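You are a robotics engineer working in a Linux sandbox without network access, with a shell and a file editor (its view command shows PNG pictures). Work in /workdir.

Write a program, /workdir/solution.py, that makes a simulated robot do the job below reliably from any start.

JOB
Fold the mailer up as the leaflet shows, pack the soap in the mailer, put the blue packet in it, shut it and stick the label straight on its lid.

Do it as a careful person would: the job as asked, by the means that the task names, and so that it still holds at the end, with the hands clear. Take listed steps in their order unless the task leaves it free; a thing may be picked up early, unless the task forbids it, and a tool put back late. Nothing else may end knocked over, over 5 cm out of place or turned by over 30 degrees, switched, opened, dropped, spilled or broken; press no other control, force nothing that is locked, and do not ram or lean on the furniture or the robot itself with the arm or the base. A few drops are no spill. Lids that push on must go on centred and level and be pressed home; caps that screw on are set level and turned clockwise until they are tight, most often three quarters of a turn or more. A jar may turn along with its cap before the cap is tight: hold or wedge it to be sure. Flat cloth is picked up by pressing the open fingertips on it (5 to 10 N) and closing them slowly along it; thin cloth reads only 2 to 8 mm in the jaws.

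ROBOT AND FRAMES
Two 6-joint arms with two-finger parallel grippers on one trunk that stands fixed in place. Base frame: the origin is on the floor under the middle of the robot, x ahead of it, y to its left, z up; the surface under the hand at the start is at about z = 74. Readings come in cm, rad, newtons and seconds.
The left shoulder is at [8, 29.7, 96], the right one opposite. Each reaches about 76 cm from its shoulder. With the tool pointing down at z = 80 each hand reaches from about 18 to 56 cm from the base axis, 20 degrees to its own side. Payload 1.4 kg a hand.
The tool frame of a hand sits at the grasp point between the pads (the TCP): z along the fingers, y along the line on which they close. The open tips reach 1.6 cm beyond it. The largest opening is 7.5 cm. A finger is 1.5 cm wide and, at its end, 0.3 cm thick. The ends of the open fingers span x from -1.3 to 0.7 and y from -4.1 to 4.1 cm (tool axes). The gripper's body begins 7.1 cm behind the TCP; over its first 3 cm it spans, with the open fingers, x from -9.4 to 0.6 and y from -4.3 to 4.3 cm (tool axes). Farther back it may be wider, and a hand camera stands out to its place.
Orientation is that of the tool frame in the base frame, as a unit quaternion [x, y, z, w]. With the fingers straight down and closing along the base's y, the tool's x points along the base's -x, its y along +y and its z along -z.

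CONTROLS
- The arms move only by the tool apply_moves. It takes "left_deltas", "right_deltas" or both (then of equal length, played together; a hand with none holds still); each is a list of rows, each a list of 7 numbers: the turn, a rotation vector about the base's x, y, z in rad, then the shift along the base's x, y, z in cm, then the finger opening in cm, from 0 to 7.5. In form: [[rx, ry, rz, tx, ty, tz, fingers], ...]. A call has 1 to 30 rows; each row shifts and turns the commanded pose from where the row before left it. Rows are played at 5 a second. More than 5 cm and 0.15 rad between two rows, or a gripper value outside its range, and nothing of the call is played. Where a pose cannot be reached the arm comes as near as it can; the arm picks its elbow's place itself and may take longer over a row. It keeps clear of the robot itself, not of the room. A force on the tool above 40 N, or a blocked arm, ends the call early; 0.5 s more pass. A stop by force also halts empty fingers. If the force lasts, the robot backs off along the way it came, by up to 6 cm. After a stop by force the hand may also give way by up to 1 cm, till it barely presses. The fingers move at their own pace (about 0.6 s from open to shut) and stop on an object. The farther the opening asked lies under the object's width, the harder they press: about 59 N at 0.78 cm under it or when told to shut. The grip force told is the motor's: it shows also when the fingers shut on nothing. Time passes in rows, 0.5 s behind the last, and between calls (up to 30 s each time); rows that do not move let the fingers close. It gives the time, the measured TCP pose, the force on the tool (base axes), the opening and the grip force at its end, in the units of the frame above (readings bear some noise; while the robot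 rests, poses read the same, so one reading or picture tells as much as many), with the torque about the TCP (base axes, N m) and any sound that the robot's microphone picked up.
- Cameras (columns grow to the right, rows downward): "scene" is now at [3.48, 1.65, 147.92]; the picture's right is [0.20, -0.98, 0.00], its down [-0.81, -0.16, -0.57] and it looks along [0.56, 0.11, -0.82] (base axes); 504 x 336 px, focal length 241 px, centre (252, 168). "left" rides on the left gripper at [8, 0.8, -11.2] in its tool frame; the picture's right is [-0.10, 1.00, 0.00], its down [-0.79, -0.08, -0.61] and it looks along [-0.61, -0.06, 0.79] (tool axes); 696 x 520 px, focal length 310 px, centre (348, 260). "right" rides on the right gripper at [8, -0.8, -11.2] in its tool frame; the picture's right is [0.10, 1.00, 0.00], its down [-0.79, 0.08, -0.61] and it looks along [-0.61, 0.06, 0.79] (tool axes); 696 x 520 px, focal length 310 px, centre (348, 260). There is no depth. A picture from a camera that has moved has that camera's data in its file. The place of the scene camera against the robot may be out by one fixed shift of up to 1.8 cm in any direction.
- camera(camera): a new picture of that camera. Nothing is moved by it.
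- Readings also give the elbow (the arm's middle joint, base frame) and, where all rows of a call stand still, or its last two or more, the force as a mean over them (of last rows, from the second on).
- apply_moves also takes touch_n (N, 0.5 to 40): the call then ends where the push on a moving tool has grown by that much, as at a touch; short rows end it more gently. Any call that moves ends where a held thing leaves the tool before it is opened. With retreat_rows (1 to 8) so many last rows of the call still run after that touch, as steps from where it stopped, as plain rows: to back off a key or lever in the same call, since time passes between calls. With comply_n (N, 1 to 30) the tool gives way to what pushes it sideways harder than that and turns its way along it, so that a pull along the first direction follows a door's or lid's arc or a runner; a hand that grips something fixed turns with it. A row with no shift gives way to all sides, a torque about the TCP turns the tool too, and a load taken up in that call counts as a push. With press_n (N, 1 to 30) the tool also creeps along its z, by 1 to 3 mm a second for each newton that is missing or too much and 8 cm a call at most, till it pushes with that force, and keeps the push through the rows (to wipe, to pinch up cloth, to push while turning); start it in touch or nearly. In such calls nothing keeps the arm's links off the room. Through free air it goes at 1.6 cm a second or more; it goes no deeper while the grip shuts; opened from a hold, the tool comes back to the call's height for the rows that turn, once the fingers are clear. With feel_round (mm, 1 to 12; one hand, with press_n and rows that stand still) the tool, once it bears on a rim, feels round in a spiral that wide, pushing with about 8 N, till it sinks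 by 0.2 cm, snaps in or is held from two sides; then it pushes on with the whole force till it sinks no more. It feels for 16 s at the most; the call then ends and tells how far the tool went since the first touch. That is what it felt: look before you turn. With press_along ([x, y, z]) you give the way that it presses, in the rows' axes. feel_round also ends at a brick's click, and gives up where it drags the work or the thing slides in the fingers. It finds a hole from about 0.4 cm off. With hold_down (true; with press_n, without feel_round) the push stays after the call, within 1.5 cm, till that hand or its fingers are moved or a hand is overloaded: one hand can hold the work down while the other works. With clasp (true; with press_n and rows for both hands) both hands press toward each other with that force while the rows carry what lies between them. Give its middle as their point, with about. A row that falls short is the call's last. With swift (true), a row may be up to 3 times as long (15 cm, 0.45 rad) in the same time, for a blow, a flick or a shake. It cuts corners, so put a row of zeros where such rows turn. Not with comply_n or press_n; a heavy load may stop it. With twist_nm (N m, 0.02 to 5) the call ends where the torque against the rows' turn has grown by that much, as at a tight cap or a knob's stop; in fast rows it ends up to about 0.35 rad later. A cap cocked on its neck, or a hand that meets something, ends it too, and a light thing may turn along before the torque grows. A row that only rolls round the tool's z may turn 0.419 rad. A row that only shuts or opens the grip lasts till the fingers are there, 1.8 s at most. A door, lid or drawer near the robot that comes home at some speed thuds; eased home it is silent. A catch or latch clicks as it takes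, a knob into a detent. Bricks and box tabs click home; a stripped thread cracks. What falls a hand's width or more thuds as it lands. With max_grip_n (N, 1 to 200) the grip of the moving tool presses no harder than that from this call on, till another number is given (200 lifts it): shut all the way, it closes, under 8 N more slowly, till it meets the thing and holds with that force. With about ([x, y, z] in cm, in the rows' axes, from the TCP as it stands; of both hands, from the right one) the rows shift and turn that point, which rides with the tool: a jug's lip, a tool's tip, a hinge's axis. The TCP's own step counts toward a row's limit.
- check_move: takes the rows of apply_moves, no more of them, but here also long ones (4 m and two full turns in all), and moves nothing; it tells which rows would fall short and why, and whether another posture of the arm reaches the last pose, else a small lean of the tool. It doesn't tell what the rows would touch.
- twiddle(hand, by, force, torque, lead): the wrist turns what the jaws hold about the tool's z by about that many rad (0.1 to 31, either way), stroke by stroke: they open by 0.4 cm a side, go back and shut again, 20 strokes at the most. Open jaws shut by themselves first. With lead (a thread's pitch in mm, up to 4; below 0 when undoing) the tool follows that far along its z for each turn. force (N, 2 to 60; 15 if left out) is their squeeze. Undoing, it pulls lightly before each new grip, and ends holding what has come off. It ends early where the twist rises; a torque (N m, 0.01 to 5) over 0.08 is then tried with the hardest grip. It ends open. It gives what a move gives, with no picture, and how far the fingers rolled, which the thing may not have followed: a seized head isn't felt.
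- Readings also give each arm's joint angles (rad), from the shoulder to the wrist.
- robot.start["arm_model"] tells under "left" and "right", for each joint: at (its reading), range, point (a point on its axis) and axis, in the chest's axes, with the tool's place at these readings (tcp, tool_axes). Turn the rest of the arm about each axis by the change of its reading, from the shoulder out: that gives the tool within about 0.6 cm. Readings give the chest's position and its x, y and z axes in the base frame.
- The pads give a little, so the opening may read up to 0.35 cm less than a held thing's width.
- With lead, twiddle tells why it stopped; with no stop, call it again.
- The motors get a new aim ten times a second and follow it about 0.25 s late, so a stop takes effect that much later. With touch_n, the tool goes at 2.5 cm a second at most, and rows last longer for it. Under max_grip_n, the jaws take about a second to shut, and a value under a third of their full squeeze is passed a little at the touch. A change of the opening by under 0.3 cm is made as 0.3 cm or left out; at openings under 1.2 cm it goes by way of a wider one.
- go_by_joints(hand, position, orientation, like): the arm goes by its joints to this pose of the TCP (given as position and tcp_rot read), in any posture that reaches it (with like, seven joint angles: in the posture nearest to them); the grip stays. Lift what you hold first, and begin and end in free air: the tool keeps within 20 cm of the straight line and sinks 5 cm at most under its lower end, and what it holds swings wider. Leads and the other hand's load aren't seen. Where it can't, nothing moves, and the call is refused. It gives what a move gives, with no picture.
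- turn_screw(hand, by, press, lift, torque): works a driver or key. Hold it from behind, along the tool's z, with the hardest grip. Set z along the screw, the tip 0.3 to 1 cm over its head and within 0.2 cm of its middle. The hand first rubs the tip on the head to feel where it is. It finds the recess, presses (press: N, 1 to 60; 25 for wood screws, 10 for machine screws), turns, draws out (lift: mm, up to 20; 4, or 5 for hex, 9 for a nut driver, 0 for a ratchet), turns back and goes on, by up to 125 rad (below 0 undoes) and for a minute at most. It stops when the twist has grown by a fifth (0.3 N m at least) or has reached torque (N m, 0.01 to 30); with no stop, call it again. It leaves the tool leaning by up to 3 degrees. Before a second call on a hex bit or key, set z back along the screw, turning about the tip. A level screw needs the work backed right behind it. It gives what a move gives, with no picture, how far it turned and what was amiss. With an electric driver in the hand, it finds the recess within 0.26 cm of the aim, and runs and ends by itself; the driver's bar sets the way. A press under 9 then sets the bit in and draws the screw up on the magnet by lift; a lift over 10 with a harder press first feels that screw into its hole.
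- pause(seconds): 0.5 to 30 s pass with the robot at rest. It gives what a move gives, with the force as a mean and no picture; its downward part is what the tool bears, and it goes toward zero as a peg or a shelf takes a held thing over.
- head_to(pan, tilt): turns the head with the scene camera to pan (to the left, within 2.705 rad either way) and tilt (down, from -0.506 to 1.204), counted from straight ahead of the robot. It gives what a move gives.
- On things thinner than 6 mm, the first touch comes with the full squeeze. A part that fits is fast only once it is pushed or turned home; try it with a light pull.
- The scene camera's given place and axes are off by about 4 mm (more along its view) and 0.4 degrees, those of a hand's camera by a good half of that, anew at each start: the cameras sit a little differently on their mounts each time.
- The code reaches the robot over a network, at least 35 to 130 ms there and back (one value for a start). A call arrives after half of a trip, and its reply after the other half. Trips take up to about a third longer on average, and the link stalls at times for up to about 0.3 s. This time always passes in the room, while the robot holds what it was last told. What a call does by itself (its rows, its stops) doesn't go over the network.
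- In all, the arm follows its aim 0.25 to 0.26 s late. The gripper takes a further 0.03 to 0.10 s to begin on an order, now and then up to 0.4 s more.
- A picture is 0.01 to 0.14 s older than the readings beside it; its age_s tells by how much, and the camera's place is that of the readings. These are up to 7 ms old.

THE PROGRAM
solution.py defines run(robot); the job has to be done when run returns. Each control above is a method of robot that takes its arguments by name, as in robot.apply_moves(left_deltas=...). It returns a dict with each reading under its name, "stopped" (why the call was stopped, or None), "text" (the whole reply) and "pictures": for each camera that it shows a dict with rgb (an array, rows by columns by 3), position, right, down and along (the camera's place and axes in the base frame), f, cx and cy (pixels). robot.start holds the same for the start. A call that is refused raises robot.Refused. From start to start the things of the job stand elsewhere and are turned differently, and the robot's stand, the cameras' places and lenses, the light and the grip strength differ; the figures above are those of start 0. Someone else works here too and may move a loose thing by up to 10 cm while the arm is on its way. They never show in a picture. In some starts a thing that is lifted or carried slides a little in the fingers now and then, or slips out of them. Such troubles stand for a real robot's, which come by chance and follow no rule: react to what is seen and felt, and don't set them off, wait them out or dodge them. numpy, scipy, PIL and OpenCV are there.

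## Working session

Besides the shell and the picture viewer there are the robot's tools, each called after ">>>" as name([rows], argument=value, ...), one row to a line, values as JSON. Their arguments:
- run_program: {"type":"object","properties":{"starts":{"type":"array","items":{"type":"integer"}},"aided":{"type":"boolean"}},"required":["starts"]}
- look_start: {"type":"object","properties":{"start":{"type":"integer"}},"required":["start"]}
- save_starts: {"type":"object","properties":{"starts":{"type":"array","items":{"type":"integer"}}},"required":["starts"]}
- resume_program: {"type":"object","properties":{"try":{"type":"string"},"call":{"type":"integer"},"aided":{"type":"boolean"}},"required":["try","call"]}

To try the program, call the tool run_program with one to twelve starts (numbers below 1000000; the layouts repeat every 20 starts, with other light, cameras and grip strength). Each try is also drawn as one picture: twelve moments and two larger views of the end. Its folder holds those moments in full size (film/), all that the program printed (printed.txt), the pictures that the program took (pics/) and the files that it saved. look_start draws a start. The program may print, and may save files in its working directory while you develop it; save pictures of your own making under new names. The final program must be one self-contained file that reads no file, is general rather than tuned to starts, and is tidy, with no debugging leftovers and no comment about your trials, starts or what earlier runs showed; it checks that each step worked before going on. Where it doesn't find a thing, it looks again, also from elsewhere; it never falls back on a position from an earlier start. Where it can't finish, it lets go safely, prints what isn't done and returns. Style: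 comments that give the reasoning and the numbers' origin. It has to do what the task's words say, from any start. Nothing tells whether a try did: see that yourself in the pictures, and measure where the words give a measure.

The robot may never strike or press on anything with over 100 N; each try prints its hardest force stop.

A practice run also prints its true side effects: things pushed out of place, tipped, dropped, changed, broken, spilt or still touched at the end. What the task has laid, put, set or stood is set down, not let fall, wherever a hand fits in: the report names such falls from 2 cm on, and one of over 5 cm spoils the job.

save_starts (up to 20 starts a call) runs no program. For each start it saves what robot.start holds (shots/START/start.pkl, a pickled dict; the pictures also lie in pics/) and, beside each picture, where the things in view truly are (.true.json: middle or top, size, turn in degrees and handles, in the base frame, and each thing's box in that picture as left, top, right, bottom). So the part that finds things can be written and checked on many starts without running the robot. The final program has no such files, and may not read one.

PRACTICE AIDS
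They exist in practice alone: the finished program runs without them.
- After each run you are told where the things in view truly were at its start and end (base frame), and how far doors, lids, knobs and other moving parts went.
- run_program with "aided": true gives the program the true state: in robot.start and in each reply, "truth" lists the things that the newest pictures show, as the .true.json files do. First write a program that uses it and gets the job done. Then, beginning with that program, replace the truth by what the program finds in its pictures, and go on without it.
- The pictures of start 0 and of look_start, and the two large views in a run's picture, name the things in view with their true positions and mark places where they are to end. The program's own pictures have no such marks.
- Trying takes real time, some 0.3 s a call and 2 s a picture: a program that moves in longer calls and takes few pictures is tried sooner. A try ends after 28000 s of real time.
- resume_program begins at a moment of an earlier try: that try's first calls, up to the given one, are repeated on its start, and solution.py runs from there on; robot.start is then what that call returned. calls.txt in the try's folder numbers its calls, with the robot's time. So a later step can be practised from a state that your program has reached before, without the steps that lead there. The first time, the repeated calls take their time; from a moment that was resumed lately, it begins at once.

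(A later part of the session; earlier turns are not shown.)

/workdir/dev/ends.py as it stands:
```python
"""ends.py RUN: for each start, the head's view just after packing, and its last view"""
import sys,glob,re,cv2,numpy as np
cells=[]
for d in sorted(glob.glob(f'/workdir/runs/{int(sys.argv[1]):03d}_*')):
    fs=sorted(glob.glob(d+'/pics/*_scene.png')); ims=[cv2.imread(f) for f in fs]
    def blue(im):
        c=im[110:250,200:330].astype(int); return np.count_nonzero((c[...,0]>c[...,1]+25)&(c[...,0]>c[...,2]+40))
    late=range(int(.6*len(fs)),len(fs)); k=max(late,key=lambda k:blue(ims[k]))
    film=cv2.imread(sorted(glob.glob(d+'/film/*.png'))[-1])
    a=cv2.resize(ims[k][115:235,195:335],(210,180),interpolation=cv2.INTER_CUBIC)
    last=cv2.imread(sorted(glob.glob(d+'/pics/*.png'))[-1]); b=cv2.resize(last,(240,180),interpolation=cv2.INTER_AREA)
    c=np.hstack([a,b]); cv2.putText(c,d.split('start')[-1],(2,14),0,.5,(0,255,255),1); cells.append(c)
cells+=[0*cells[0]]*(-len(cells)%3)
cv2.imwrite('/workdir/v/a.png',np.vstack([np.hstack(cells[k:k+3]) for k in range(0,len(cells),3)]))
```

>>> run_program(starts=[311,312,313,314,315,316,317,318,319,320])

```text
start 311: the program ran to its end; ended at 1042 s after 602 calls; force stops 0; side effects: none; picture: runs/123_start311/film.png
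truly, at the start (base frame, cm): mailer middle [41.8, -10.1, 74.1], turned -33.0 degrees; soap middle [51.7, 29.8, 74.9], turned 121.0 degrees; mailer inside top [42.0, -9.8, 74.3], turned -33.0 degrees; blue packet middle [29.4, 7.4, 74.8], turned 67.0 degrees; label middle [36.6, -40.2, 81.5], turned -60.0 degrees; mailer front wall middle [37.5, -16.6, 74.1], turned to 0.0 degrees (shut 90.0, open 0.0); mailer right front ear middle [46.9, -22.7, 74.1], turned to -0.0 degrees (shut 90.0, open 0.0); label feeder middle [40.6, -37.9, 77.7], turned -60.0 degrees; mailer left front ear middle [28.2, -10.3, 74.1], turned to -0.0 degrees (shut 90.0, open 0.0); mailer left back ear middle [36.6, 2.5, 74.1], turned to 0.0 degrees (shut 90.0, open 0.0); mailer left lid wing middle [41.8, 8.4, 74.1], turned to 0.0 degrees (shut 90.0, open 0.0); mailer right outer wall middle [51.8, -16.7, 74.1], turned to -0.0 degrees (shut 90.0, open 0.0); mailer left inner wall middle [26.8, -0.3, 74.1], turned to -0.0 degrees (shut 90.0, open 0.0); mailer left wall top middle [29.2, -1.9, 74.1], turned to -0.0 degrees (shut 90.0, open 0.0); mailer right wall top middle [54.3, -18.3, 74.1], turned to -0.0 degrees (shut 90.0, open 0.0); mailer left outer wall middle [31.7, -3.5, 74.1], turned to -0.0 degrees (shut 90.0, open 0.0)
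truly, at the end (base frame, cm): label middle [39.4, -3.7, 79.4], turned -83.0 degrees; folded red t-shirt middle [41.9, 55.5, 77.1], turned -89.0 degrees; folded red t-shirt middle [42.2, 55.9, 75.0], turned -91.0 degrees; label feeder middle [40.6, -37.9, 77.7], turned -60.0 degrees; bottle cap middle [38.7, -80.5, 75.1], turned 90.0 degrees
truly, parts that move: mailer front wall turns from 90 (shut) to 0 (open) degrees: 0 at the start, 0 to 142.6 on the way, 89.3 at the end; mailer right front ear turns from 90 (shut) to 0 (open) degrees: -0 at the start, -13 to 141.2 on the way, 89.4 at the end; mailer left front ear turns from 90 (shut) to 0 (open) degrees: -0 at the start, -13 to 144.9 on the way, 89.4 at the end; mailer left back ear turns from 90 (shut) to 0 (open) degrees: 0 at the start, -1.1 to 139.4 on the way, 89.5 at the end; mailer left lid wing turns from 90 (shut) to 0 (open) degrees: 0 at the start, 0 to 140.6 on the way, 88.8 at the end; mailer right outer wall turns from 90 (shut) to 0 (open) degrees: -0 at the start, -0 to 90.5 on the way, 89.5 at the end; mailer left inner wall turns from 90 (shut) to 0 (open) degrees: -0 at the start, -0 to 99.6 on the way, 97.9 at the end; mailer left wall top turns from 90 (shut) to 0 (open) degrees: -0 at the start, -0.1 to 99.5 on the way, 81.2 at the end
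The label lies 0.1 cm from its place, turned by 1.0 degrees.
The mailer is folded, packed, shut and labelled.

start 312: the program ran to its end; ended at 1084 s after 621 calls; force stops 0; side effects: none; picture: runs/123_start312/film.png
truly, at the start (base frame, cm): mailer middle [48.4, -17.4, 74.1], turned -16.0 degrees; soap middle [32.8, 33.6, 74.9], turned -144.0 degrees; mailer inside top [48.5, -17.0, 74.3], turned -16.0 degrees; blue packet middle [30.4, 2.0, 74.8], turned -117.0 degrees; label middle [53.7, -37.1, 81.5], turned -79.0 degrees; mailer left inner wall middle [31.2, -12.4, 74.1], turned to -0.0 degrees (shut 90.0, open 0.0); mailer left back ear middle [39.8, -6.9, 74.1], turned to 0.0 degrees (shut 90.0, open 0.0); mailer left lid wing middle [43.0, 0.3, 74.1], turned to 0.0 degrees (shut 90.0, open 0.0); mailer left wall top middle [34.0, -13.2, 74.1], turned to -0.0 degrees (shut 90.0, open 0.0); mailer left front ear middle [35.5, -21.6, 74.1], turned to -0.0 degrees (shut 90.0, open 0.0); mailer left outer wall middle [36.9, -14.0, 74.1], turned to -0.0 degrees (shut 90.0, open 0.0); mailer front wall middle [46.2, -24.8, 74.1], turned to 0.0 degrees (shut 90.0, open 0.0); mailer lid middle [52.7, -2.5, 74.1], turned to -0.0 degrees (shut 90.0, open 0.0); mailer back wall middle [50.6, -9.9, 74.1], turned to -0.0 degrees (shut 90.0, open 0.0); mailer tuck flap middle [54.8, 4.4, 74.1], turned to -0.0 degrees (shut 90.0, open 0.0); mailer right front ear middle [57.1, -27.9, 74.1], turned to -0.0 degrees (shut 90.0, open 0.0)
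truly, at the end (base frame, cm): label middle [40.3, 4.5, 79.4], turned -91.0 degrees; folded red t-shirt middle [46.9, 55.5, 77.1], turned -89.0 degrees; folded red t-shirt middle [47.2, 55.9, 75.0], turned -91.0 degrees; bottle cap middle [43.7, -80.5, 75.1], turned 90.0 degrees; label feeder middle [58.2, -36.2, 77.7], turned -79.0 degrees; mailer left wall top middle [40.7, 15.4, 79.5], turned to 80.3 degrees (shut 90.0, open 0.0); mailer left outer wall middle [40.7, 15.8, 76.8], turned to 89.5 degrees (shut 90.0, open 0.0)
truly, parts that move: mailer left inner wall turns from 90 (shut) to 0 (open) degrees: -0 at the start, -0 to 110.4 on the way, 98.8 at the end; mailer left back ear turns from 90 (shut) to 0 (open) degrees: 0 at the start, -1.1 to 134.4 on the way, 89.5 at the end; mailer left lid wing turns from 90 (shut) to 0 (open) degrees: 0 at the start, 0 to 140.2 on the way, 88.8 at the end; mailer left wall top turns from 90 (shut) to 0 (open) degrees: -0 at the start, -0 to 99.5 on the way, 80.3 at the end; mailer left front ear turns from 90 (shut) to 0 (open) degrees: -0 at the start, -13.3 to 146.5 on the way, 89.4 at the end; mailer left outer wall turns from 90 (shut) to 0 (open) degrees: -0 at the start, -0 to 90.5 on the way, 89.5 at the end; mailer front wall turns from 90 (shut) to 0 (open) degrees: 0 at the start, 0 to 142.7 on the way, 89.3 at the end; mailer lid turns from 90 (shut) to 0 (open) degrees: -0 at the start, -2.5 to 91.5 on the way, 91.5 at the end
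Trouble in folding the front wall: a place is out of the right hand's reach.
The label lies 0.5 cm from its place, turned by 0.5 degrees.
The mailer is folded, packed, shut and labelled.

start 313: the program ran to its end; ended at 943 s after 565 calls; force stops 0; side effects: none; picture: runs/123_start313/film.png
truly, at the start (base frame, cm): mailer middle [37.9, 12.6, 74.1], turned -71.0 degrees; soap middle [28.6, 44.7, 74.9], turned -161.0 degrees; mailer inside top [38.2, 12.8, 74.3], turned -71.0 degrees; blue packet middle [45.7, 39.8, 74.8], turned -179.0 degrees; label middle [32.6, -28.8, 81.5], turned -79.0 degrees; mailer right front ear middle [34.3, -0.5, 74.1], turned to -0.0 degrees (shut 90.0, open 0.0); mailer front wall middle [30.5, 10.1, 74.1], turned to 0.0 degrees (shut 90.0, open 0.0); mailer right outer wall middle [41.8, 1.3, 74.1], turned to -0.0 degrees (shut 90.0, open 0.0); mailer right wall top middle [42.8, -1.5, 74.1], turned to -0.0 degrees (shut 90.0, open 0.0); mailer right inner wall middle [43.8, -4.3, 74.1], turned to 0.0 degrees (shut 90.0, open 0.0); folded red t-shirt middle [41.9, 70.5, 77.1], turned -89.0 degrees; mailer left front ear middle [26.9, 20.7, 74.1], turned to -0.0 degrees (shut 90.0, open 0.0); folded red t-shirt middle [42.2, 70.9, 75.0], turned -91.0 degrees; mailer right back ear middle [48.8, 4.6, 74.1], turned to 0.0 degrees (shut 90.0, open 0.0); mailer back wall middle [45.2, 15.2, 74.1], turned to -0.0 degrees (shut 90.0, open 0.0); mailer left outer wall middle [33.9, 23.9, 74.1], turned to -0.0 degrees (shut 90.0, open 0.0)
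truly, at the end (base frame, cm): label middle [40.0, 4.4, 79.4], turned -91.0 degrees; bottle cap middle [38.7, -65.5, 75.1], turned 90.0 degrees; folded red t-shirt middle [41.9, 70.5, 77.1], turned -89.0 degrees; label feeder middle [37.1, -27.9, 77.7], turned -79.0 degrees; folded red t-shirt middle [42.2, 70.9, 75.0], turned -91.0 degrees; refill bottle middle [47.7, -71.5, 80.9], turned 4.0 degrees; refill bottle middle [47.7, -80.0, 80.9], turned -90.0 degrees; refill bottle middle [56.2, -71.5, 80.9], turned 51.0 degrees; mailer left wall top middle [40.0, 15.4, 79.5], turned to 81.4 degrees (shut 90.0, open 0.0)
truly, parts that move: mailer right front ear turns from 90 (shut) to 0 (open) degrees: -0 at the start, -11.6 to 143.2 on the way, 89.4 at the end; mailer front wall turns from 90 (shut) to 0 (open) degrees: 0 at the start, 0 to 142 on the way, 89.3 at the end; mailer right outer wall turns from 90 (shut) to 0 (open) degrees: -0 at the start, -0 to 90.5 on the way, 89.5 at the end; mailer right wall top turns from 90 (shut) to 0 (open) degrees: -0 at the start, -0.3 to 97.3 on the way, 81.3 at the end; mailer right inner wall turns from 90 (shut) to 0 (open) degrees: 0 at the start, 0 to 104.3 on the way, 97.8 at the end; mailer left front ear turns from 90 (shut) to 0 (open) degrees: -0 at the start, -11.6 to 143 on the way, 89.4 at the end; mailer right back ear turns from 90 (shut) to 0 (open) degrees: 0 at the start, -8.1 to 138.7 on the way, 89.5 at the end; mailer back wall turns from 90 (shut) to 0 (open) degrees: -0 at the start, -0 to 91.4 on the way, 91.2 at the end
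The label lies 0.2 cm from its place, turned by 0.5 degrees.
The mailer is folded, packed, shut and labelled.

start 314: the program ran to its end; ended at 964 s after 593 calls; force stops 0; side effects: none; picture: runs/123_start314/film.png
truly, at the start (base frame, cm): mailer middle [38.5, 2.7, 74.1], turned -78.0 degrees; soap middle [32.8, 30.0, 74.9], turned 158.0 degrees; mailer inside top [38.9, 2.8, 74.3], turned -78.0 degrees; blue packet middle [51.0, 23.3, 74.8], turned 52.0 degrees; label middle [46.1, -30.4, 81.5], turned -126.0 degrees; mailer right front ear middle [33.3, -9.8, 74.1], turned to 0.0 degrees (shut 90.0, open 0.0); mailer left inner wall middle [34.9, 20.2, 74.1], turned to -0.0 degrees (shut 90.0, open 0.0); mailer left wall top middle [35.5, 17.4, 74.1], turned to -0.0 degrees (shut 90.0, open 0.0); mailer left outer wall middle [36.1, 14.4, 74.1], turned to -0.0 degrees (shut 90.0, open 0.0); mailer right outer wall middle [40.9, -9.1, 74.2], turned to 0.0 degrees (shut 90.0, open 0.0); mailer right wall top middle [41.5, -12.0, 74.2], turned to -0.0 degrees (shut 90.0, open 0.0); mailer left front ear middle [28.8, 12.1, 74.1], turned to -0.0 degrees (shut 90.0, open 0.0); mailer right inner wall middle [42.1, -14.8, 74.2], turned to -0.0 degrees (shut 90.0, open 0.0); mailer left back ear middle [43.8, 15.2, 74.1], turned to 0.0 degrees (shut 90.0, open 0.0); mailer front wall middle [30.9, 1.1, 74.1], turned to 0.0 degrees (shut 90.0, open 0.0); mailer right back ear middle [48.3, -6.8, 74.2], turned to 0.0 degrees (shut 90.0, open 0.0)
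truly, at the end (base frame, cm): label middle [40.8, 3.7, 79.4], turned -88.0 degrees; folded red t-shirt middle [41.9, 60.5, 77.1], turned -89.0 degrees; folded red t-shirt middle [42.2, 61.0, 75.0], turned -91.0 degrees; bottle cap middle [38.7, -75.5, 75.1], turned 90.0 degrees; label feeder middle [49.8, -33.0, 77.7], turned -126.0 degrees; refill bottle middle [47.7, -81.5, 80.9], turned 4.0 degrees; mailer left wall top middle [40.3, 14.6, 79.5], turned to 79.6 degrees (shut 90.0, open 0.0)
truly, parts that move: mailer right front ear turns from 90 (shut) to 0 (open) degrees: 0 at the start, -9.9 to 144.1 on the way, 89.4 at the end; mailer left inner wall turns from 90 (shut) to 0 (open) degrees: -0 at the start, -0 to 110.3 on the way, 99.5 at the end; mailer left wall top turns from 90 (shut) to 0 (open) degrees: -0 at the start, -0 to 99.4 on the way, 79.6 at the end; mailer left outer wall turns from 90 (shut) to 0 (open) degrees: -0 at the start, -0 to 90.5 on the way, 89.6 at the end; mailer right outer wall turns from 90 (shut) to 0 (open) degrees: 0 at the start, 0 to 90.5 on the way, 89.5 at the end; mailer right wall top turns from 90 (shut) to 0 (open) degrees: -0 at the start, -0.3 to 98.3 on the way, 81.4 at the end; mailer left front ear turns from 90 (shut) to 0 (open) degrees: -0 at the start, -9.9 to 142.7 on the way, 89.4 at the end; mailer right inner wall turns from 90 (shut) to 0 (open) degrees: -0 at the start, -0 to 110.7 on the way, 97.8 at the end
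The label lies 0.1 cm from its place, turned by 0.5 degrees.
The mailer is folded, packed, shut and labelled.

start 315: the program ran to its end; ended at 1090 s after 615 calls; force stops 0; side effects: none; picture: runs/123_start315/film.png
truly, at the start (base frame, cm): mailer middle [32.3, -1.2, 74.1], turned -81.0 degrees; soap middle [47.5, 18.3, 74.9], turned -152.0 degrees; mailer inside top [32.7, -1.1, 74.3], turned -81.0 degrees; blue packet middle [36.8, 23.0, 74.8], turned 12.0 degrees; label middle [42.2, -24.4, 81.5], turned -113.0 degrees; mailer left wall top middle [29.8, 13.6, 74.1], turned to -0.0 degrees (shut 90.0, open 0.0); mailer left outer wall middle [30.3, 10.7, 74.1], turned to -0.0 degrees (shut 90.0, open 0.0); mailer left inner wall middle [29.3, 16.5, 74.1], turned to -0.0 degrees (shut 90.0, open 0.0); mailer left back ear middle [38.0, 11.2, 74.1], turned to 0.0 degrees (shut 90.0, open 0.0); mailer left front ear middle [22.9, 8.7, 74.1], turned to -0.0 degrees (shut 90.0, open 0.0); mailer left lid wing middle [45.9, 11.4, 74.1], turned to 0.0 degrees (shut 90.0, open 0.0); mailer back wall middle [40.0, 0.1, 74.1], turned to -0.0 degrees (shut 90.0, open 0.0); mailer right outer wall middle [34.3, -13.0, 74.1], turned to -0.0 degrees (shut 90.0, open 0.0); mailer right front ear middle [26.6, -13.5, 74.1], turned to -0.0 degrees (shut 90.0, open 0.0); mailer front wall middle [24.6, -2.4, 74.1], turned to 0.0 degrees (shut 90.0, open 0.0); mailer right wall top middle [34.7, -15.9, 74.1], turned to -0.0 degrees (shut 90.0, open 0.0)
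truly, at the end (base frame, cm): label middle [39.8, 3.4, 79.4], turned -91.0 degrees; folded red t-shirt middle [36.9, 60.5, 77.1], turned -89.0 degrees; folded red t-shirt middle [37.2, 61.0, 75.0], turned -91.0 degrees; refill bottle middle [42.7, -81.5, 80.9], turned 4.0 degrees; label feeder middle [46.4, -26.2, 77.7], turned -113.0 degrees; refill bottle middle [51.2, -81.5, 80.9], turned 51.0 degrees; mailer left wall top middle [40.1, 14.4, 79.5], turned to 80.2 degrees (shut 90.0, open 0.0)
truly, parts that move: mailer left wall top turns from 90 (shut) to 0 (open) degrees: -0 at the start, -0 to 99.5 on the way, 80.2 at the end; mailer left outer wall turns from 90 (shut) to 0 (open) degrees: -0 at the start, -0 to 90.5 on the way, 89.6 at the end; mailer left inner wall turns from 90 (shut) to 0 (open) degrees: -0 at the start, -0 to 109.8 on the way, 99 at the end; mailer left back ear turns from 90 (shut) to 0 (open) degrees: 0 at the start, -1.2 to 135.2 on the way, 89.5 at the end; mailer left front ear turns from 90 (shut) to 0 (open) degrees: -0 at the start, -10.9 to 143.6 on the way, 89.4 at the end; mailer left lid wing turns from 90 (shut) to 0 (open) degrees: 0 at the start, 0 to 137.8 on the way, 88.8 at the end; mailer back wall turns from 90 (shut) to 0 (open) degrees: -0 at the start, -0 to 91.4 on the way, 91.2 at the end; mailer right outer wall turns from 90 (shut) to 0 (open) degrees: -0 at the start, -0 to 90.5 on the way, 89.5 at the end
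The label lies 0.4 cm from its place, turned by 0.0 degrees.
The mailer is folded, packed, shut and labelled.

start 316: the program ran to its end; ended at 1059 s after 601 calls; force stops 0; side effects: none; picture: runs/123_start316/film.png
truly, at the start (base frame, cm): mailer middle [40.5, -1.2, 74.1], turned 103.0 degrees; soap middle [33.6, 25.2, 74.9], turned 144.0 degrees; mailer inside top [40.1, -1.3, 74.3], turned 103.0 degrees; blue packet middle [44.3, 38.5, 74.8], turned 23.0 degrees; label middle [31.6, -42.2, 81.5], turned -96.0 degrees; mailer right back ear middle [30.5, 8.0, 74.1], turned to 0.0 degrees (shut 90.0, open 0.0); mailer left lid wing middle [27.6, -14.5, 74.1], turned to 0.0 degrees (shut 90.0, open 0.0); mailer left back ear middle [35.5, -13.9, 74.1], turned to 0.0 degrees (shut 90.0, open 0.0); mailer right inner wall middle [36.5, 16.2, 74.1], turned to 0.0 degrees (shut 90.0, open 0.0); mailer right wall top middle [37.1, 13.4, 74.1], turned to -0.0 degrees (shut 90.0, open 0.0); mailer right outer wall middle [37.8, 10.5, 74.1], turned to -0.0 degrees (shut 90.0, open 0.0); mailer back wall middle [32.9, -3.0, 74.1], turned to -0.0 degrees (shut 90.0, open 0.0); mailer lid middle [25.4, -4.7, 74.1], turned to -0.0 degrees (shut 90.0, open 0.0); mailer right lid wing middle [23.1, 5.2, 74.1], turned to 0.0 degrees (shut 90.0, open 0.0); mailer left outer wall middle [43.2, -12.9, 74.1], turned to -0.0 degrees (shut 90.0, open 0.0); mailer left wall top middle [43.9, -15.8, 74.1], turned to -0.0 degrees (shut 90.0, open 0.0)
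truly, at the end (base frame, cm): label middle [41.0, 3.9, 79.4], turned -90.0 degrees; label feeder middle [36.1, -42.7, 77.7], turned -96.0 degrees; folded red t-shirt middle [41.9, 55.5, 77.1], turned -89.0 degrees; folded red t-shirt middle [42.2, 55.9, 75.0], turned -91.0 degrees; mailer left wall top middle [40.7, 14.8, 79.5], turned to 81.0 degrees (shut 90.0, open 0.0)
truly, parts that move: mailer right back ear turns from 90 (shut) to 0 (open) degrees: 0 at the start, -7.7 to 138.2 on the way, 89.5 at the end; mailer left lid wing turns from 90 (shut) to 0 (open) degrees: 0 at the start, 0 to 138.4 on the way, 88.8 at the end; mailer left back ear turns from 90 (shut) to 0 (open) degrees: 0 at the start, -7.7 to 137.1 on the way, 89.5 at the end; mailer right inner wall turns from 90 (shut) to 0 (open) degrees: 0 at the start, 0 to 109.1 on the way, 98.8 at the end; mailer right wall top turns from 90 (shut) to 0 (open) degrees: -0 at the start, -0.3 to 98.9 on the way, 80.3 at the end; mailer right outer wall turns from 90 (shut) to 0 (open) degrees: -0 at the start, -0 to 90.5 on the way, 89.5 at the end; mailer back wall turns from 90 (shut) to 0 (open) degrees: -0 at the start, -0 to 91.4 on the way, 91.2 at the end; mailer lid turns from 90 (shut) to 0 (open) degrees: -0 at the start, -3 to 91.5 on the way, 91.4 at the end
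The label lies 0.1 cm from its place, turned by 0.0 degrees.
The mailer is folded, packed, shut and labelled.

start 317: the program ran to its end; ended at 1009 s after 588 calls; force stops 0; side effects: none; picture: runs/123_start317/film.png
truly, at the start (base frame, cm): mailer middle [29.0, 12.3, 74.1], turned -71.0 degrees; soap middle [48.9, 42.1, 74.9], turned -27.0 degrees; mailer inside top [29.4, 12.4, 74.3], turned -71.0 degrees; blue packet middle [38.9, 35.6, 74.8], turned -82.0 degrees; label middle [36.7, -18.0, 81.5], turned -58.0 degrees; mailer right front ear middle [25.4, -0.8, 74.1], turned to -0.0 degrees (shut 90.0, open 0.0); mailer right outer wall middle [32.9, 0.9, 74.1], turned to -0.0 degrees (shut 90.0, open 0.0); mailer right wall top middle [33.8, -1.9, 74.1], turned to -0.0 degrees (shut 90.0, open 0.0); mailer right inner wall middle [34.8, -4.7, 74.1], turned to 0.0 degrees (shut 90.0, open 0.0); mailer front wall middle [21.6, 9.8, 74.1], turned to 0.0 degrees (shut 90.0, open 0.0); mailer right back ear middle [39.9, 4.1, 74.1], turned to 0.0 degrees (shut 90.0, open 0.0); mailer back wall middle [36.4, 14.8, 74.1], turned to -0.0 degrees (shut 90.0, open 0.0); label feeder middle [40.6, -15.6, 77.7], turned -58.0 degrees; mailer right lid wing middle [47.0, 7.7, 74.1], turned to 0.0 degrees (shut 90.0, open 0.0); mailer left front ear middle [18.1, 20.4, 74.1], turned to -0.0 degrees (shut 90.0, open 0.0); mailer left outer wall middle [25.2, 23.6, 74.1], turned to -0.0 degrees (shut 90.0, open 0.0)
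truly, at the end (base frame, cm): label middle [39.4, 7.7, 79.4], turned -89.0 degrees; bottle cap middle [33.7, -65.5, 75.1], turned 90.0 degrees; folded red t-shirt middle [36.9, 70.5, 77.1], turned -89.0 degrees; folded red t-shirt middle [37.2, 71.0, 75.0], turned -91.0 degrees; refill bottle middle [42.7, -71.5, 80.9], turned 4.0 degrees; refill bottle middle [51.2, -71.5, 80.9], turned 51.0 degrees; refill bottle middle [42.7, -80.0, 80.9], turned -90.0 degrees; mailer left wall top middle [39.2, 18.8, 79.5], turned to 79.9 degrees (shut 90.0, open 0.0); mailer left outer wall middle [39.2, 19.1, 76.8], turned to 89.6 degrees (shut 90.0, open 0.0); mailer left inner wall middle [39.2, 18.4, 77.0], turned to 99.2 degrees (shut 90.0, open 0.0); mailer left lid wing middle [39.2, 18.0, 77.3], turned to 88.8 degrees (shut 90.0, open 0.0); refill bottle middle [51.2, -80.0, 80.9], turned -43.0 degrees; label feeder middle [40.6, -15.6, 77.7], turned -58.0 degrees
truly, parts that move: mailer right front ear turns from 90 (shut) to 0 (open) degrees: -0 at the start, -9.9 to 144.6 on the way, 89.4 at the end; mailer right outer wall turns from 90 (shut) to 0 (open) degrees: -0 at the start, -0 to 90.5 on the way, 89.6 at the end; mailer right wall top turns from 90 (shut) to 0 (open) degrees: -0 at the start, -0.2 to 89.7 on the way, 79.4 at the end; mailer right inner wall turns from 90 (shut) to 0 (open) degrees: 0 at the start, -0.1 to 110.1 on the way, 99.7 at the end; mailer front wall turns from 90 (shut) to 0 (open) degrees: 0 at the start, 0 to 141.2 on the way, 89.2 at the end; mailer right back ear turns from 90 (shut) to 0 (open) degrees: 0 at the start, -8.1 to 139.6 on the way, 89.4 at the end; mailer back wall turns from 90 (shut) to 0 (open) degrees: -0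 at the start, -0 to 91.4 on the way, 91.2 at the end; mailer right lid wing turns from 90 (shut) to 0 (open) degrees: 0 at the start, 0 to 147.8 on the way, 88.8 at the end
The label lies 0.3 cm from its place, turned by 0.0 degrees.
The mailer is folded, packed, shut and labelled.

start 318: the program ran to its end; ended at 1035 s after 618 calls; force stops 0; side effects: none; picture: runs/123_start318/film.png
truly, at the start (base frame, cm): mailer middle [35.2, -0.6, 74.1], turned -115.0 degrees; soap middle [28.8, 42.2, 74.9], turned 43.0 degrees; mailer inside top [35.5, -0.8, 74.3], turned -115.0 degrees; blue packet middle [44.0, 27.0, 74.8], turned 45.0 degrees; label middle [40.4, -26.1, 81.5], turned -108.0 degrees; mailer right front ear middle [23.4, -7.5, 74.1], turned to -0.0 degrees (shut 90.0, open 0.0); mailer front wall middle [28.1, 2.7, 74.1], turned to 0.0 degrees (shut 90.0, open 0.0); mailer right outer wall middle [30.0, -11.5, 74.1], turned to -0.0 degrees (shut 90.0, open 0.0); mailer left front ear middle [33.0, 12.8, 74.1], turned to -0.0 degrees (shut 90.0, open 0.0); mailer right wall top middle [28.7, -14.2, 74.1], turned to -0.0 degrees (shut 90.0, open 0.0); mailer left inner wall middle [42.8, 15.5, 74.1], turned to -0.0 degrees (shut 90.0, open 0.0); mailer left wall top middle [41.6, 12.9, 74.1], turned to -0.0 degrees (shut 90.0, open 0.0); mailer right inner wall middle [27.5, -16.8, 74.1], turned to 0.0 degrees (shut 90.0, open 0.0); mailer left outer wall middle [40.3, 10.2, 74.1], turned to -0.0 degrees (shut 90.0, open 0.0); mailer right back ear middle [37.3, -14.0, 74.1], turned to 0.0 degrees (shut 90.0, open 0.0); mailer back wall middle [42.2, -4.0, 74.1], turned to -0.0 degrees (shut 90.0, open 0.0)
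truly, at the end (base frame, cm): label middle [39.6, 4.3, 79.4], turned -89.0 degrees; folded red t-shirt middle [36.9, 65.5, 77.1], turned -89.0 degrees; folded red t-shirt middle [37.2, 66.0, 75.0], turned -91.0 degrees; bottle cap middle [33.7, -70.5, 75.1], turned 90.0 degrees; refill bottle middle [42.7, -76.5, 80.9], turned 4.0 degrees; label feeder middle [44.7, -27.5, 77.7], turned -108.0 degrees; refill bottle middle [51.2, -76.5, 80.9], turned 51.0 degrees; refill bottle middle [42.7, -85.0, 80.9], turned -90.0 degrees; mailer left wall top middle [39.2, 15.1, 79.5], turned to 81.8 degrees (shut 90.0, open 0.0); mailer left outer wall middle [39.2, 15.4, 76.8], turned to 89.5 degrees (shut 90.0, open 0.0)
truly, parts that move: mailer right front ear turns from 90 (shut) to 0 (open) degrees: -0 at the start, -11.4 to 141.3 on the way, 89.4 at the end; mailer front wall turns from 90 (shut) to 0 (open) degrees: 0 at the start, 0 to 141.9 on the way, 89.3 at the end; mailer right outer wall turns from 90 (shut) to 0 (open) degrees: -0 at the start, -0 to 90.5 on the way, 89.5 at the end; mailer left front ear turns from 90 (shut) to 0 (open) degrees: -0 at the start, -11.4 to 144.1 on the way, 89.4 at the end; mailer right wall top turns from 90 (shut) to 0 (open) degrees: -0 at the start, -0.3 to 97.9 on the way, 80.3 at the end; mailer left inner wall turns from 90 (shut) to 0 (open) degrees: -0 at the start, -0 to 104.8 on the way, 97.3 at the end; mailer left wall top turns from 90 (shut) to 0 (open) degrees: -0 at the start, -0 to 99.1 on the way, 81.8 at the end; mailer right inner wall turns from 90 (shut) to 0 (open) degrees: 0 at the start, 0 to 109.4 on the way, 98.8 at the end
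Trouble in packing the soap: the soap slipped out of the fingers.
Trouble in packing the blue packet: the packet slipped out of the fingers.
The label lies 0.1 cm from its place, turned by 1.0 degrees.
The mailer is folded, packed, shut and labelled.

start 319: the program ran to its end; ended at 1031 s after 598 calls; force stops 0; side effects: none; picture: runs/123_start319/film.png
truly, at the start (base frame, cm): mailer middle [37.3, -0.4, 74.1], turned -142.0 degrees; soap middle [53.5, 24.1, 74.9], turned 136.0 degrees; mailer inside top [37.6, -0.7, 74.3], turned -142.0 degrees; blue packet middle [31.6, 21.1, 74.8], turned 125.0 degrees; label middle [33.5, -31.4, 81.5], turned -70.0 degrees; mailer right back ear middle [33.1, -13.3, 74.1], turned to 0.0 degrees (shut 90.0, open 0.0); mailer right outer wall middle [27.8, -7.7, 74.1], turned to -0.0 degrees (shut 90.0, open 0.0); mailer right wall top middle [25.5, -9.5, 74.1], turned to -0.0 degrees (shut 90.0, open 0.0); mailer right inner wall middle [23.2, -11.3, 74.1], turned to 0.0 degrees (shut 90.0, open 0.0); mailer right lid wing middle [38.8, -18.8, 74.1], turned to 0.0 degrees (shut 90.0, open 0.0); mailer back wall middle [42.1, -6.5, 74.1], turned to -0.0 degrees (shut 90.0, open 0.0); mailer right front ear middle [23.8, -1.1, 74.1], turned to -0.0 degrees (shut 90.0, open 0.0); label feeder middle [37.8, -29.9, 77.7], turned -70.0 degrees; mailer lid middle [46.8, -12.6, 74.1], turned to -0.0 degrees (shut 90.0, open 0.0); mailer front wall middle [32.6, 5.8, 74.1], turned to 0.0 degrees (shut 90.0, open 0.0); mailer tuck flap middle [51.2, -18.3, 74.1], turned to -0.0 degrees (shut 90.0, open 0.0)
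truly, at the end (base frame, cm): label middle [41.1, 3.2, 79.4], turned -91.0 degrees; folded red t-shirt middle [41.9, 60.5, 77.1], turned -89.0 degrees; folded red t-shirt middle [42.2, 60.9, 75.0], turned -91.0 degrees; label feeder middle [37.8, -29.9, 77.7], turned -70.0 degrees; bottle cap middle [38.7, -75.5, 75.1], turned 90.0 degrees; refill bottle middle [47.7, -81.5, 80.9], turned 4.0 degrees; mailer left wall top middle [41.2, 14.3, 79.5], turned to 79.7 degrees (shut 90.0, open 0.0)
truly, parts that move: mailer right back ear turns from 90 (shut) to 0 (open) degrees: 0 at the start, -8.3 to 140.5 on the way, 89.5 at the end; mailer right outer wall turns from 90 (shut) to 0 (open) degrees: -0 at the start, -0 to 90.5 on the way, 89.5 at the end; mailer right wall top turns from 90 (shut) to 0 (open) degrees: -0 at the start, -0.3 to 98.2 on the way, 81.9 at the end; mailer right inner wall turns from 90 (shut) to 0 (open) degrees: 0 at the start, 0 to 109.4 on the way, 97.2 at the end; mailer right lid wing turns from 90 (shut) to 0 (open) degrees: 0 at the start, 0 to 145 on the way, 88.8 at the end; mailer back wall turns from 90 (shut) to 0 (open) degrees: -0 at the start, -0 to 91.5 on the way, 91.2 at the end; mailer right front ear turns from 90 (shut) to 0 (open) degrees: -0 at the start, -10.9 to 143.8 on the way, 89.4 at the end; mailer lid turns from 90 (shut) to 0 (open) degrees: -0 at the start, -3.6 to 91.5 on the way, 91.4 at the end
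The label lies 0.3 cm from its place, turned by 0.0 degrees.
The mailer is folded, packed, shut and labelled.

start 320: the program ran to its end; ended at 1037 s after 593 calls; force stops 0; side effects: none; picture: runs/123_start320/film.png
truly, at the start (base frame, cm): mailer middle [51.2, 6.8, 74.1], turned 37.0 degrees; soap middle [44.0, 39.6, 74.9], turned 64.0 degrees; mailer inside top [51.0, 7.2, 74.3], turned 37.0 degrees; blue packet middle [59.2, 44.9, 74.8], turned 0.0 degrees; label middle [54.4, -24.5, 81.5], turned -110.0 degrees; mailer left inner wall middle [36.8, -3.8, 74.1], turned to -0.0 degrees (shut 90.0, open 0.0); mailer left wall top middle [39.2, -2.1, 74.1], turned to -0.0 degrees (shut 90.0, open 0.0); mailer left outer wall middle [41.6, -0.3, 74.1], turned to -0.0 degrees (shut 90.0, open 0.0); mailer left front ear middle [46.8, -6.0, 74.1], turned to -0.0 degrees (shut 90.0, open 0.0); mailer left back ear middle [37.6, 6.3, 74.1], turned to 0.0 degrees (shut 90.0, open 0.0); mailer left lid wing middle [33.8, 13.3, 74.1], turned to 0.0 degrees (shut 90.0, open 0.0); mailer front wall middle [55.8, 0.6, 74.1], turned to 0.0 degrees (shut 90.0, open 0.0); mailer back wall middle [46.5, 13.1, 74.1], turned to -0.0 degrees (shut 90.0, open 0.0); folded red t-shirt middle [46.9, 65.5, 77.1], turned -89.0 degrees; mailer lid middle [42.0, 19.2, 74.1], turned to -0.0 degrees (shut 90.0, open 0.0); folded red t-shirt middle [47.2, 65.9, 75.0], turned -91.0 degrees
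truly, at the end (base frame, cm): label middle [41.2, 3.9, 79.4], turned -92.0 degrees; folded red t-shirt middle [46.9, 65.5, 77.1], turned -89.0 degrees; bottle cap middle [43.7, -70.5, 75.1], turned 90.0 degrees; folded red t-shirt middle [47.2, 65.9, 75.0], turned -91.0 degrees; refill bottle middle [52.7, -76.5, 80.9], turned 4.0 degrees; mailer left wall top middle [41.3, 14.7, 79.5], turned to 81.3 degrees (shut 90.0, open 0.0)
truly, parts that move: mailer left inner wall turns from 90 (shut) to 0 (open) degrees: -0 at the start, -0 to 110.8 on the way, 97.8 at the end; mailer left wall top turns from 90 (shut) to 0 (open) degrees: -0 at the start, -0 to 99 on the way, 81.3 at the end; mailer left outer wall turns from 90 (shut) to 0 (open) degrees: -0 at the start, -0 to 90.5 on the way, 89.5 at the end; mailer left front ear turns from 90 (shut) to 0 (open) degrees: -0 at the start, -10.3 to 143.4 on the way, 89.4 at the end; mailer left back ear turns from 90 (shut) to 0 (open) degrees: 0 at the start, -1.1 to 137.1 on the way, 89.5 at the end; mailer left lid wing turns from 90 (shut) to 0 (open) degrees: 0 at the start, 0 to 138.3 on the way, 88.8 at the end; mailer front wall turns from 90 (shut) to 0 (open) degrees: 0 at the start, 0 to 141.4 on the way, 89.2 at the end; mailer back wall turns from 90 (shut) to 0 (open) degrees: -0 at the start, -0 to 91.4 on the way, 91.2 at the end
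The label lies 0.1 cm from its place, turned by 0.5 degrees.
The mailer is folded, packed, shut and labelled.
```

```bash
cd /workdir && python3 dev/ends.py 123
```

```text
(no output)
```

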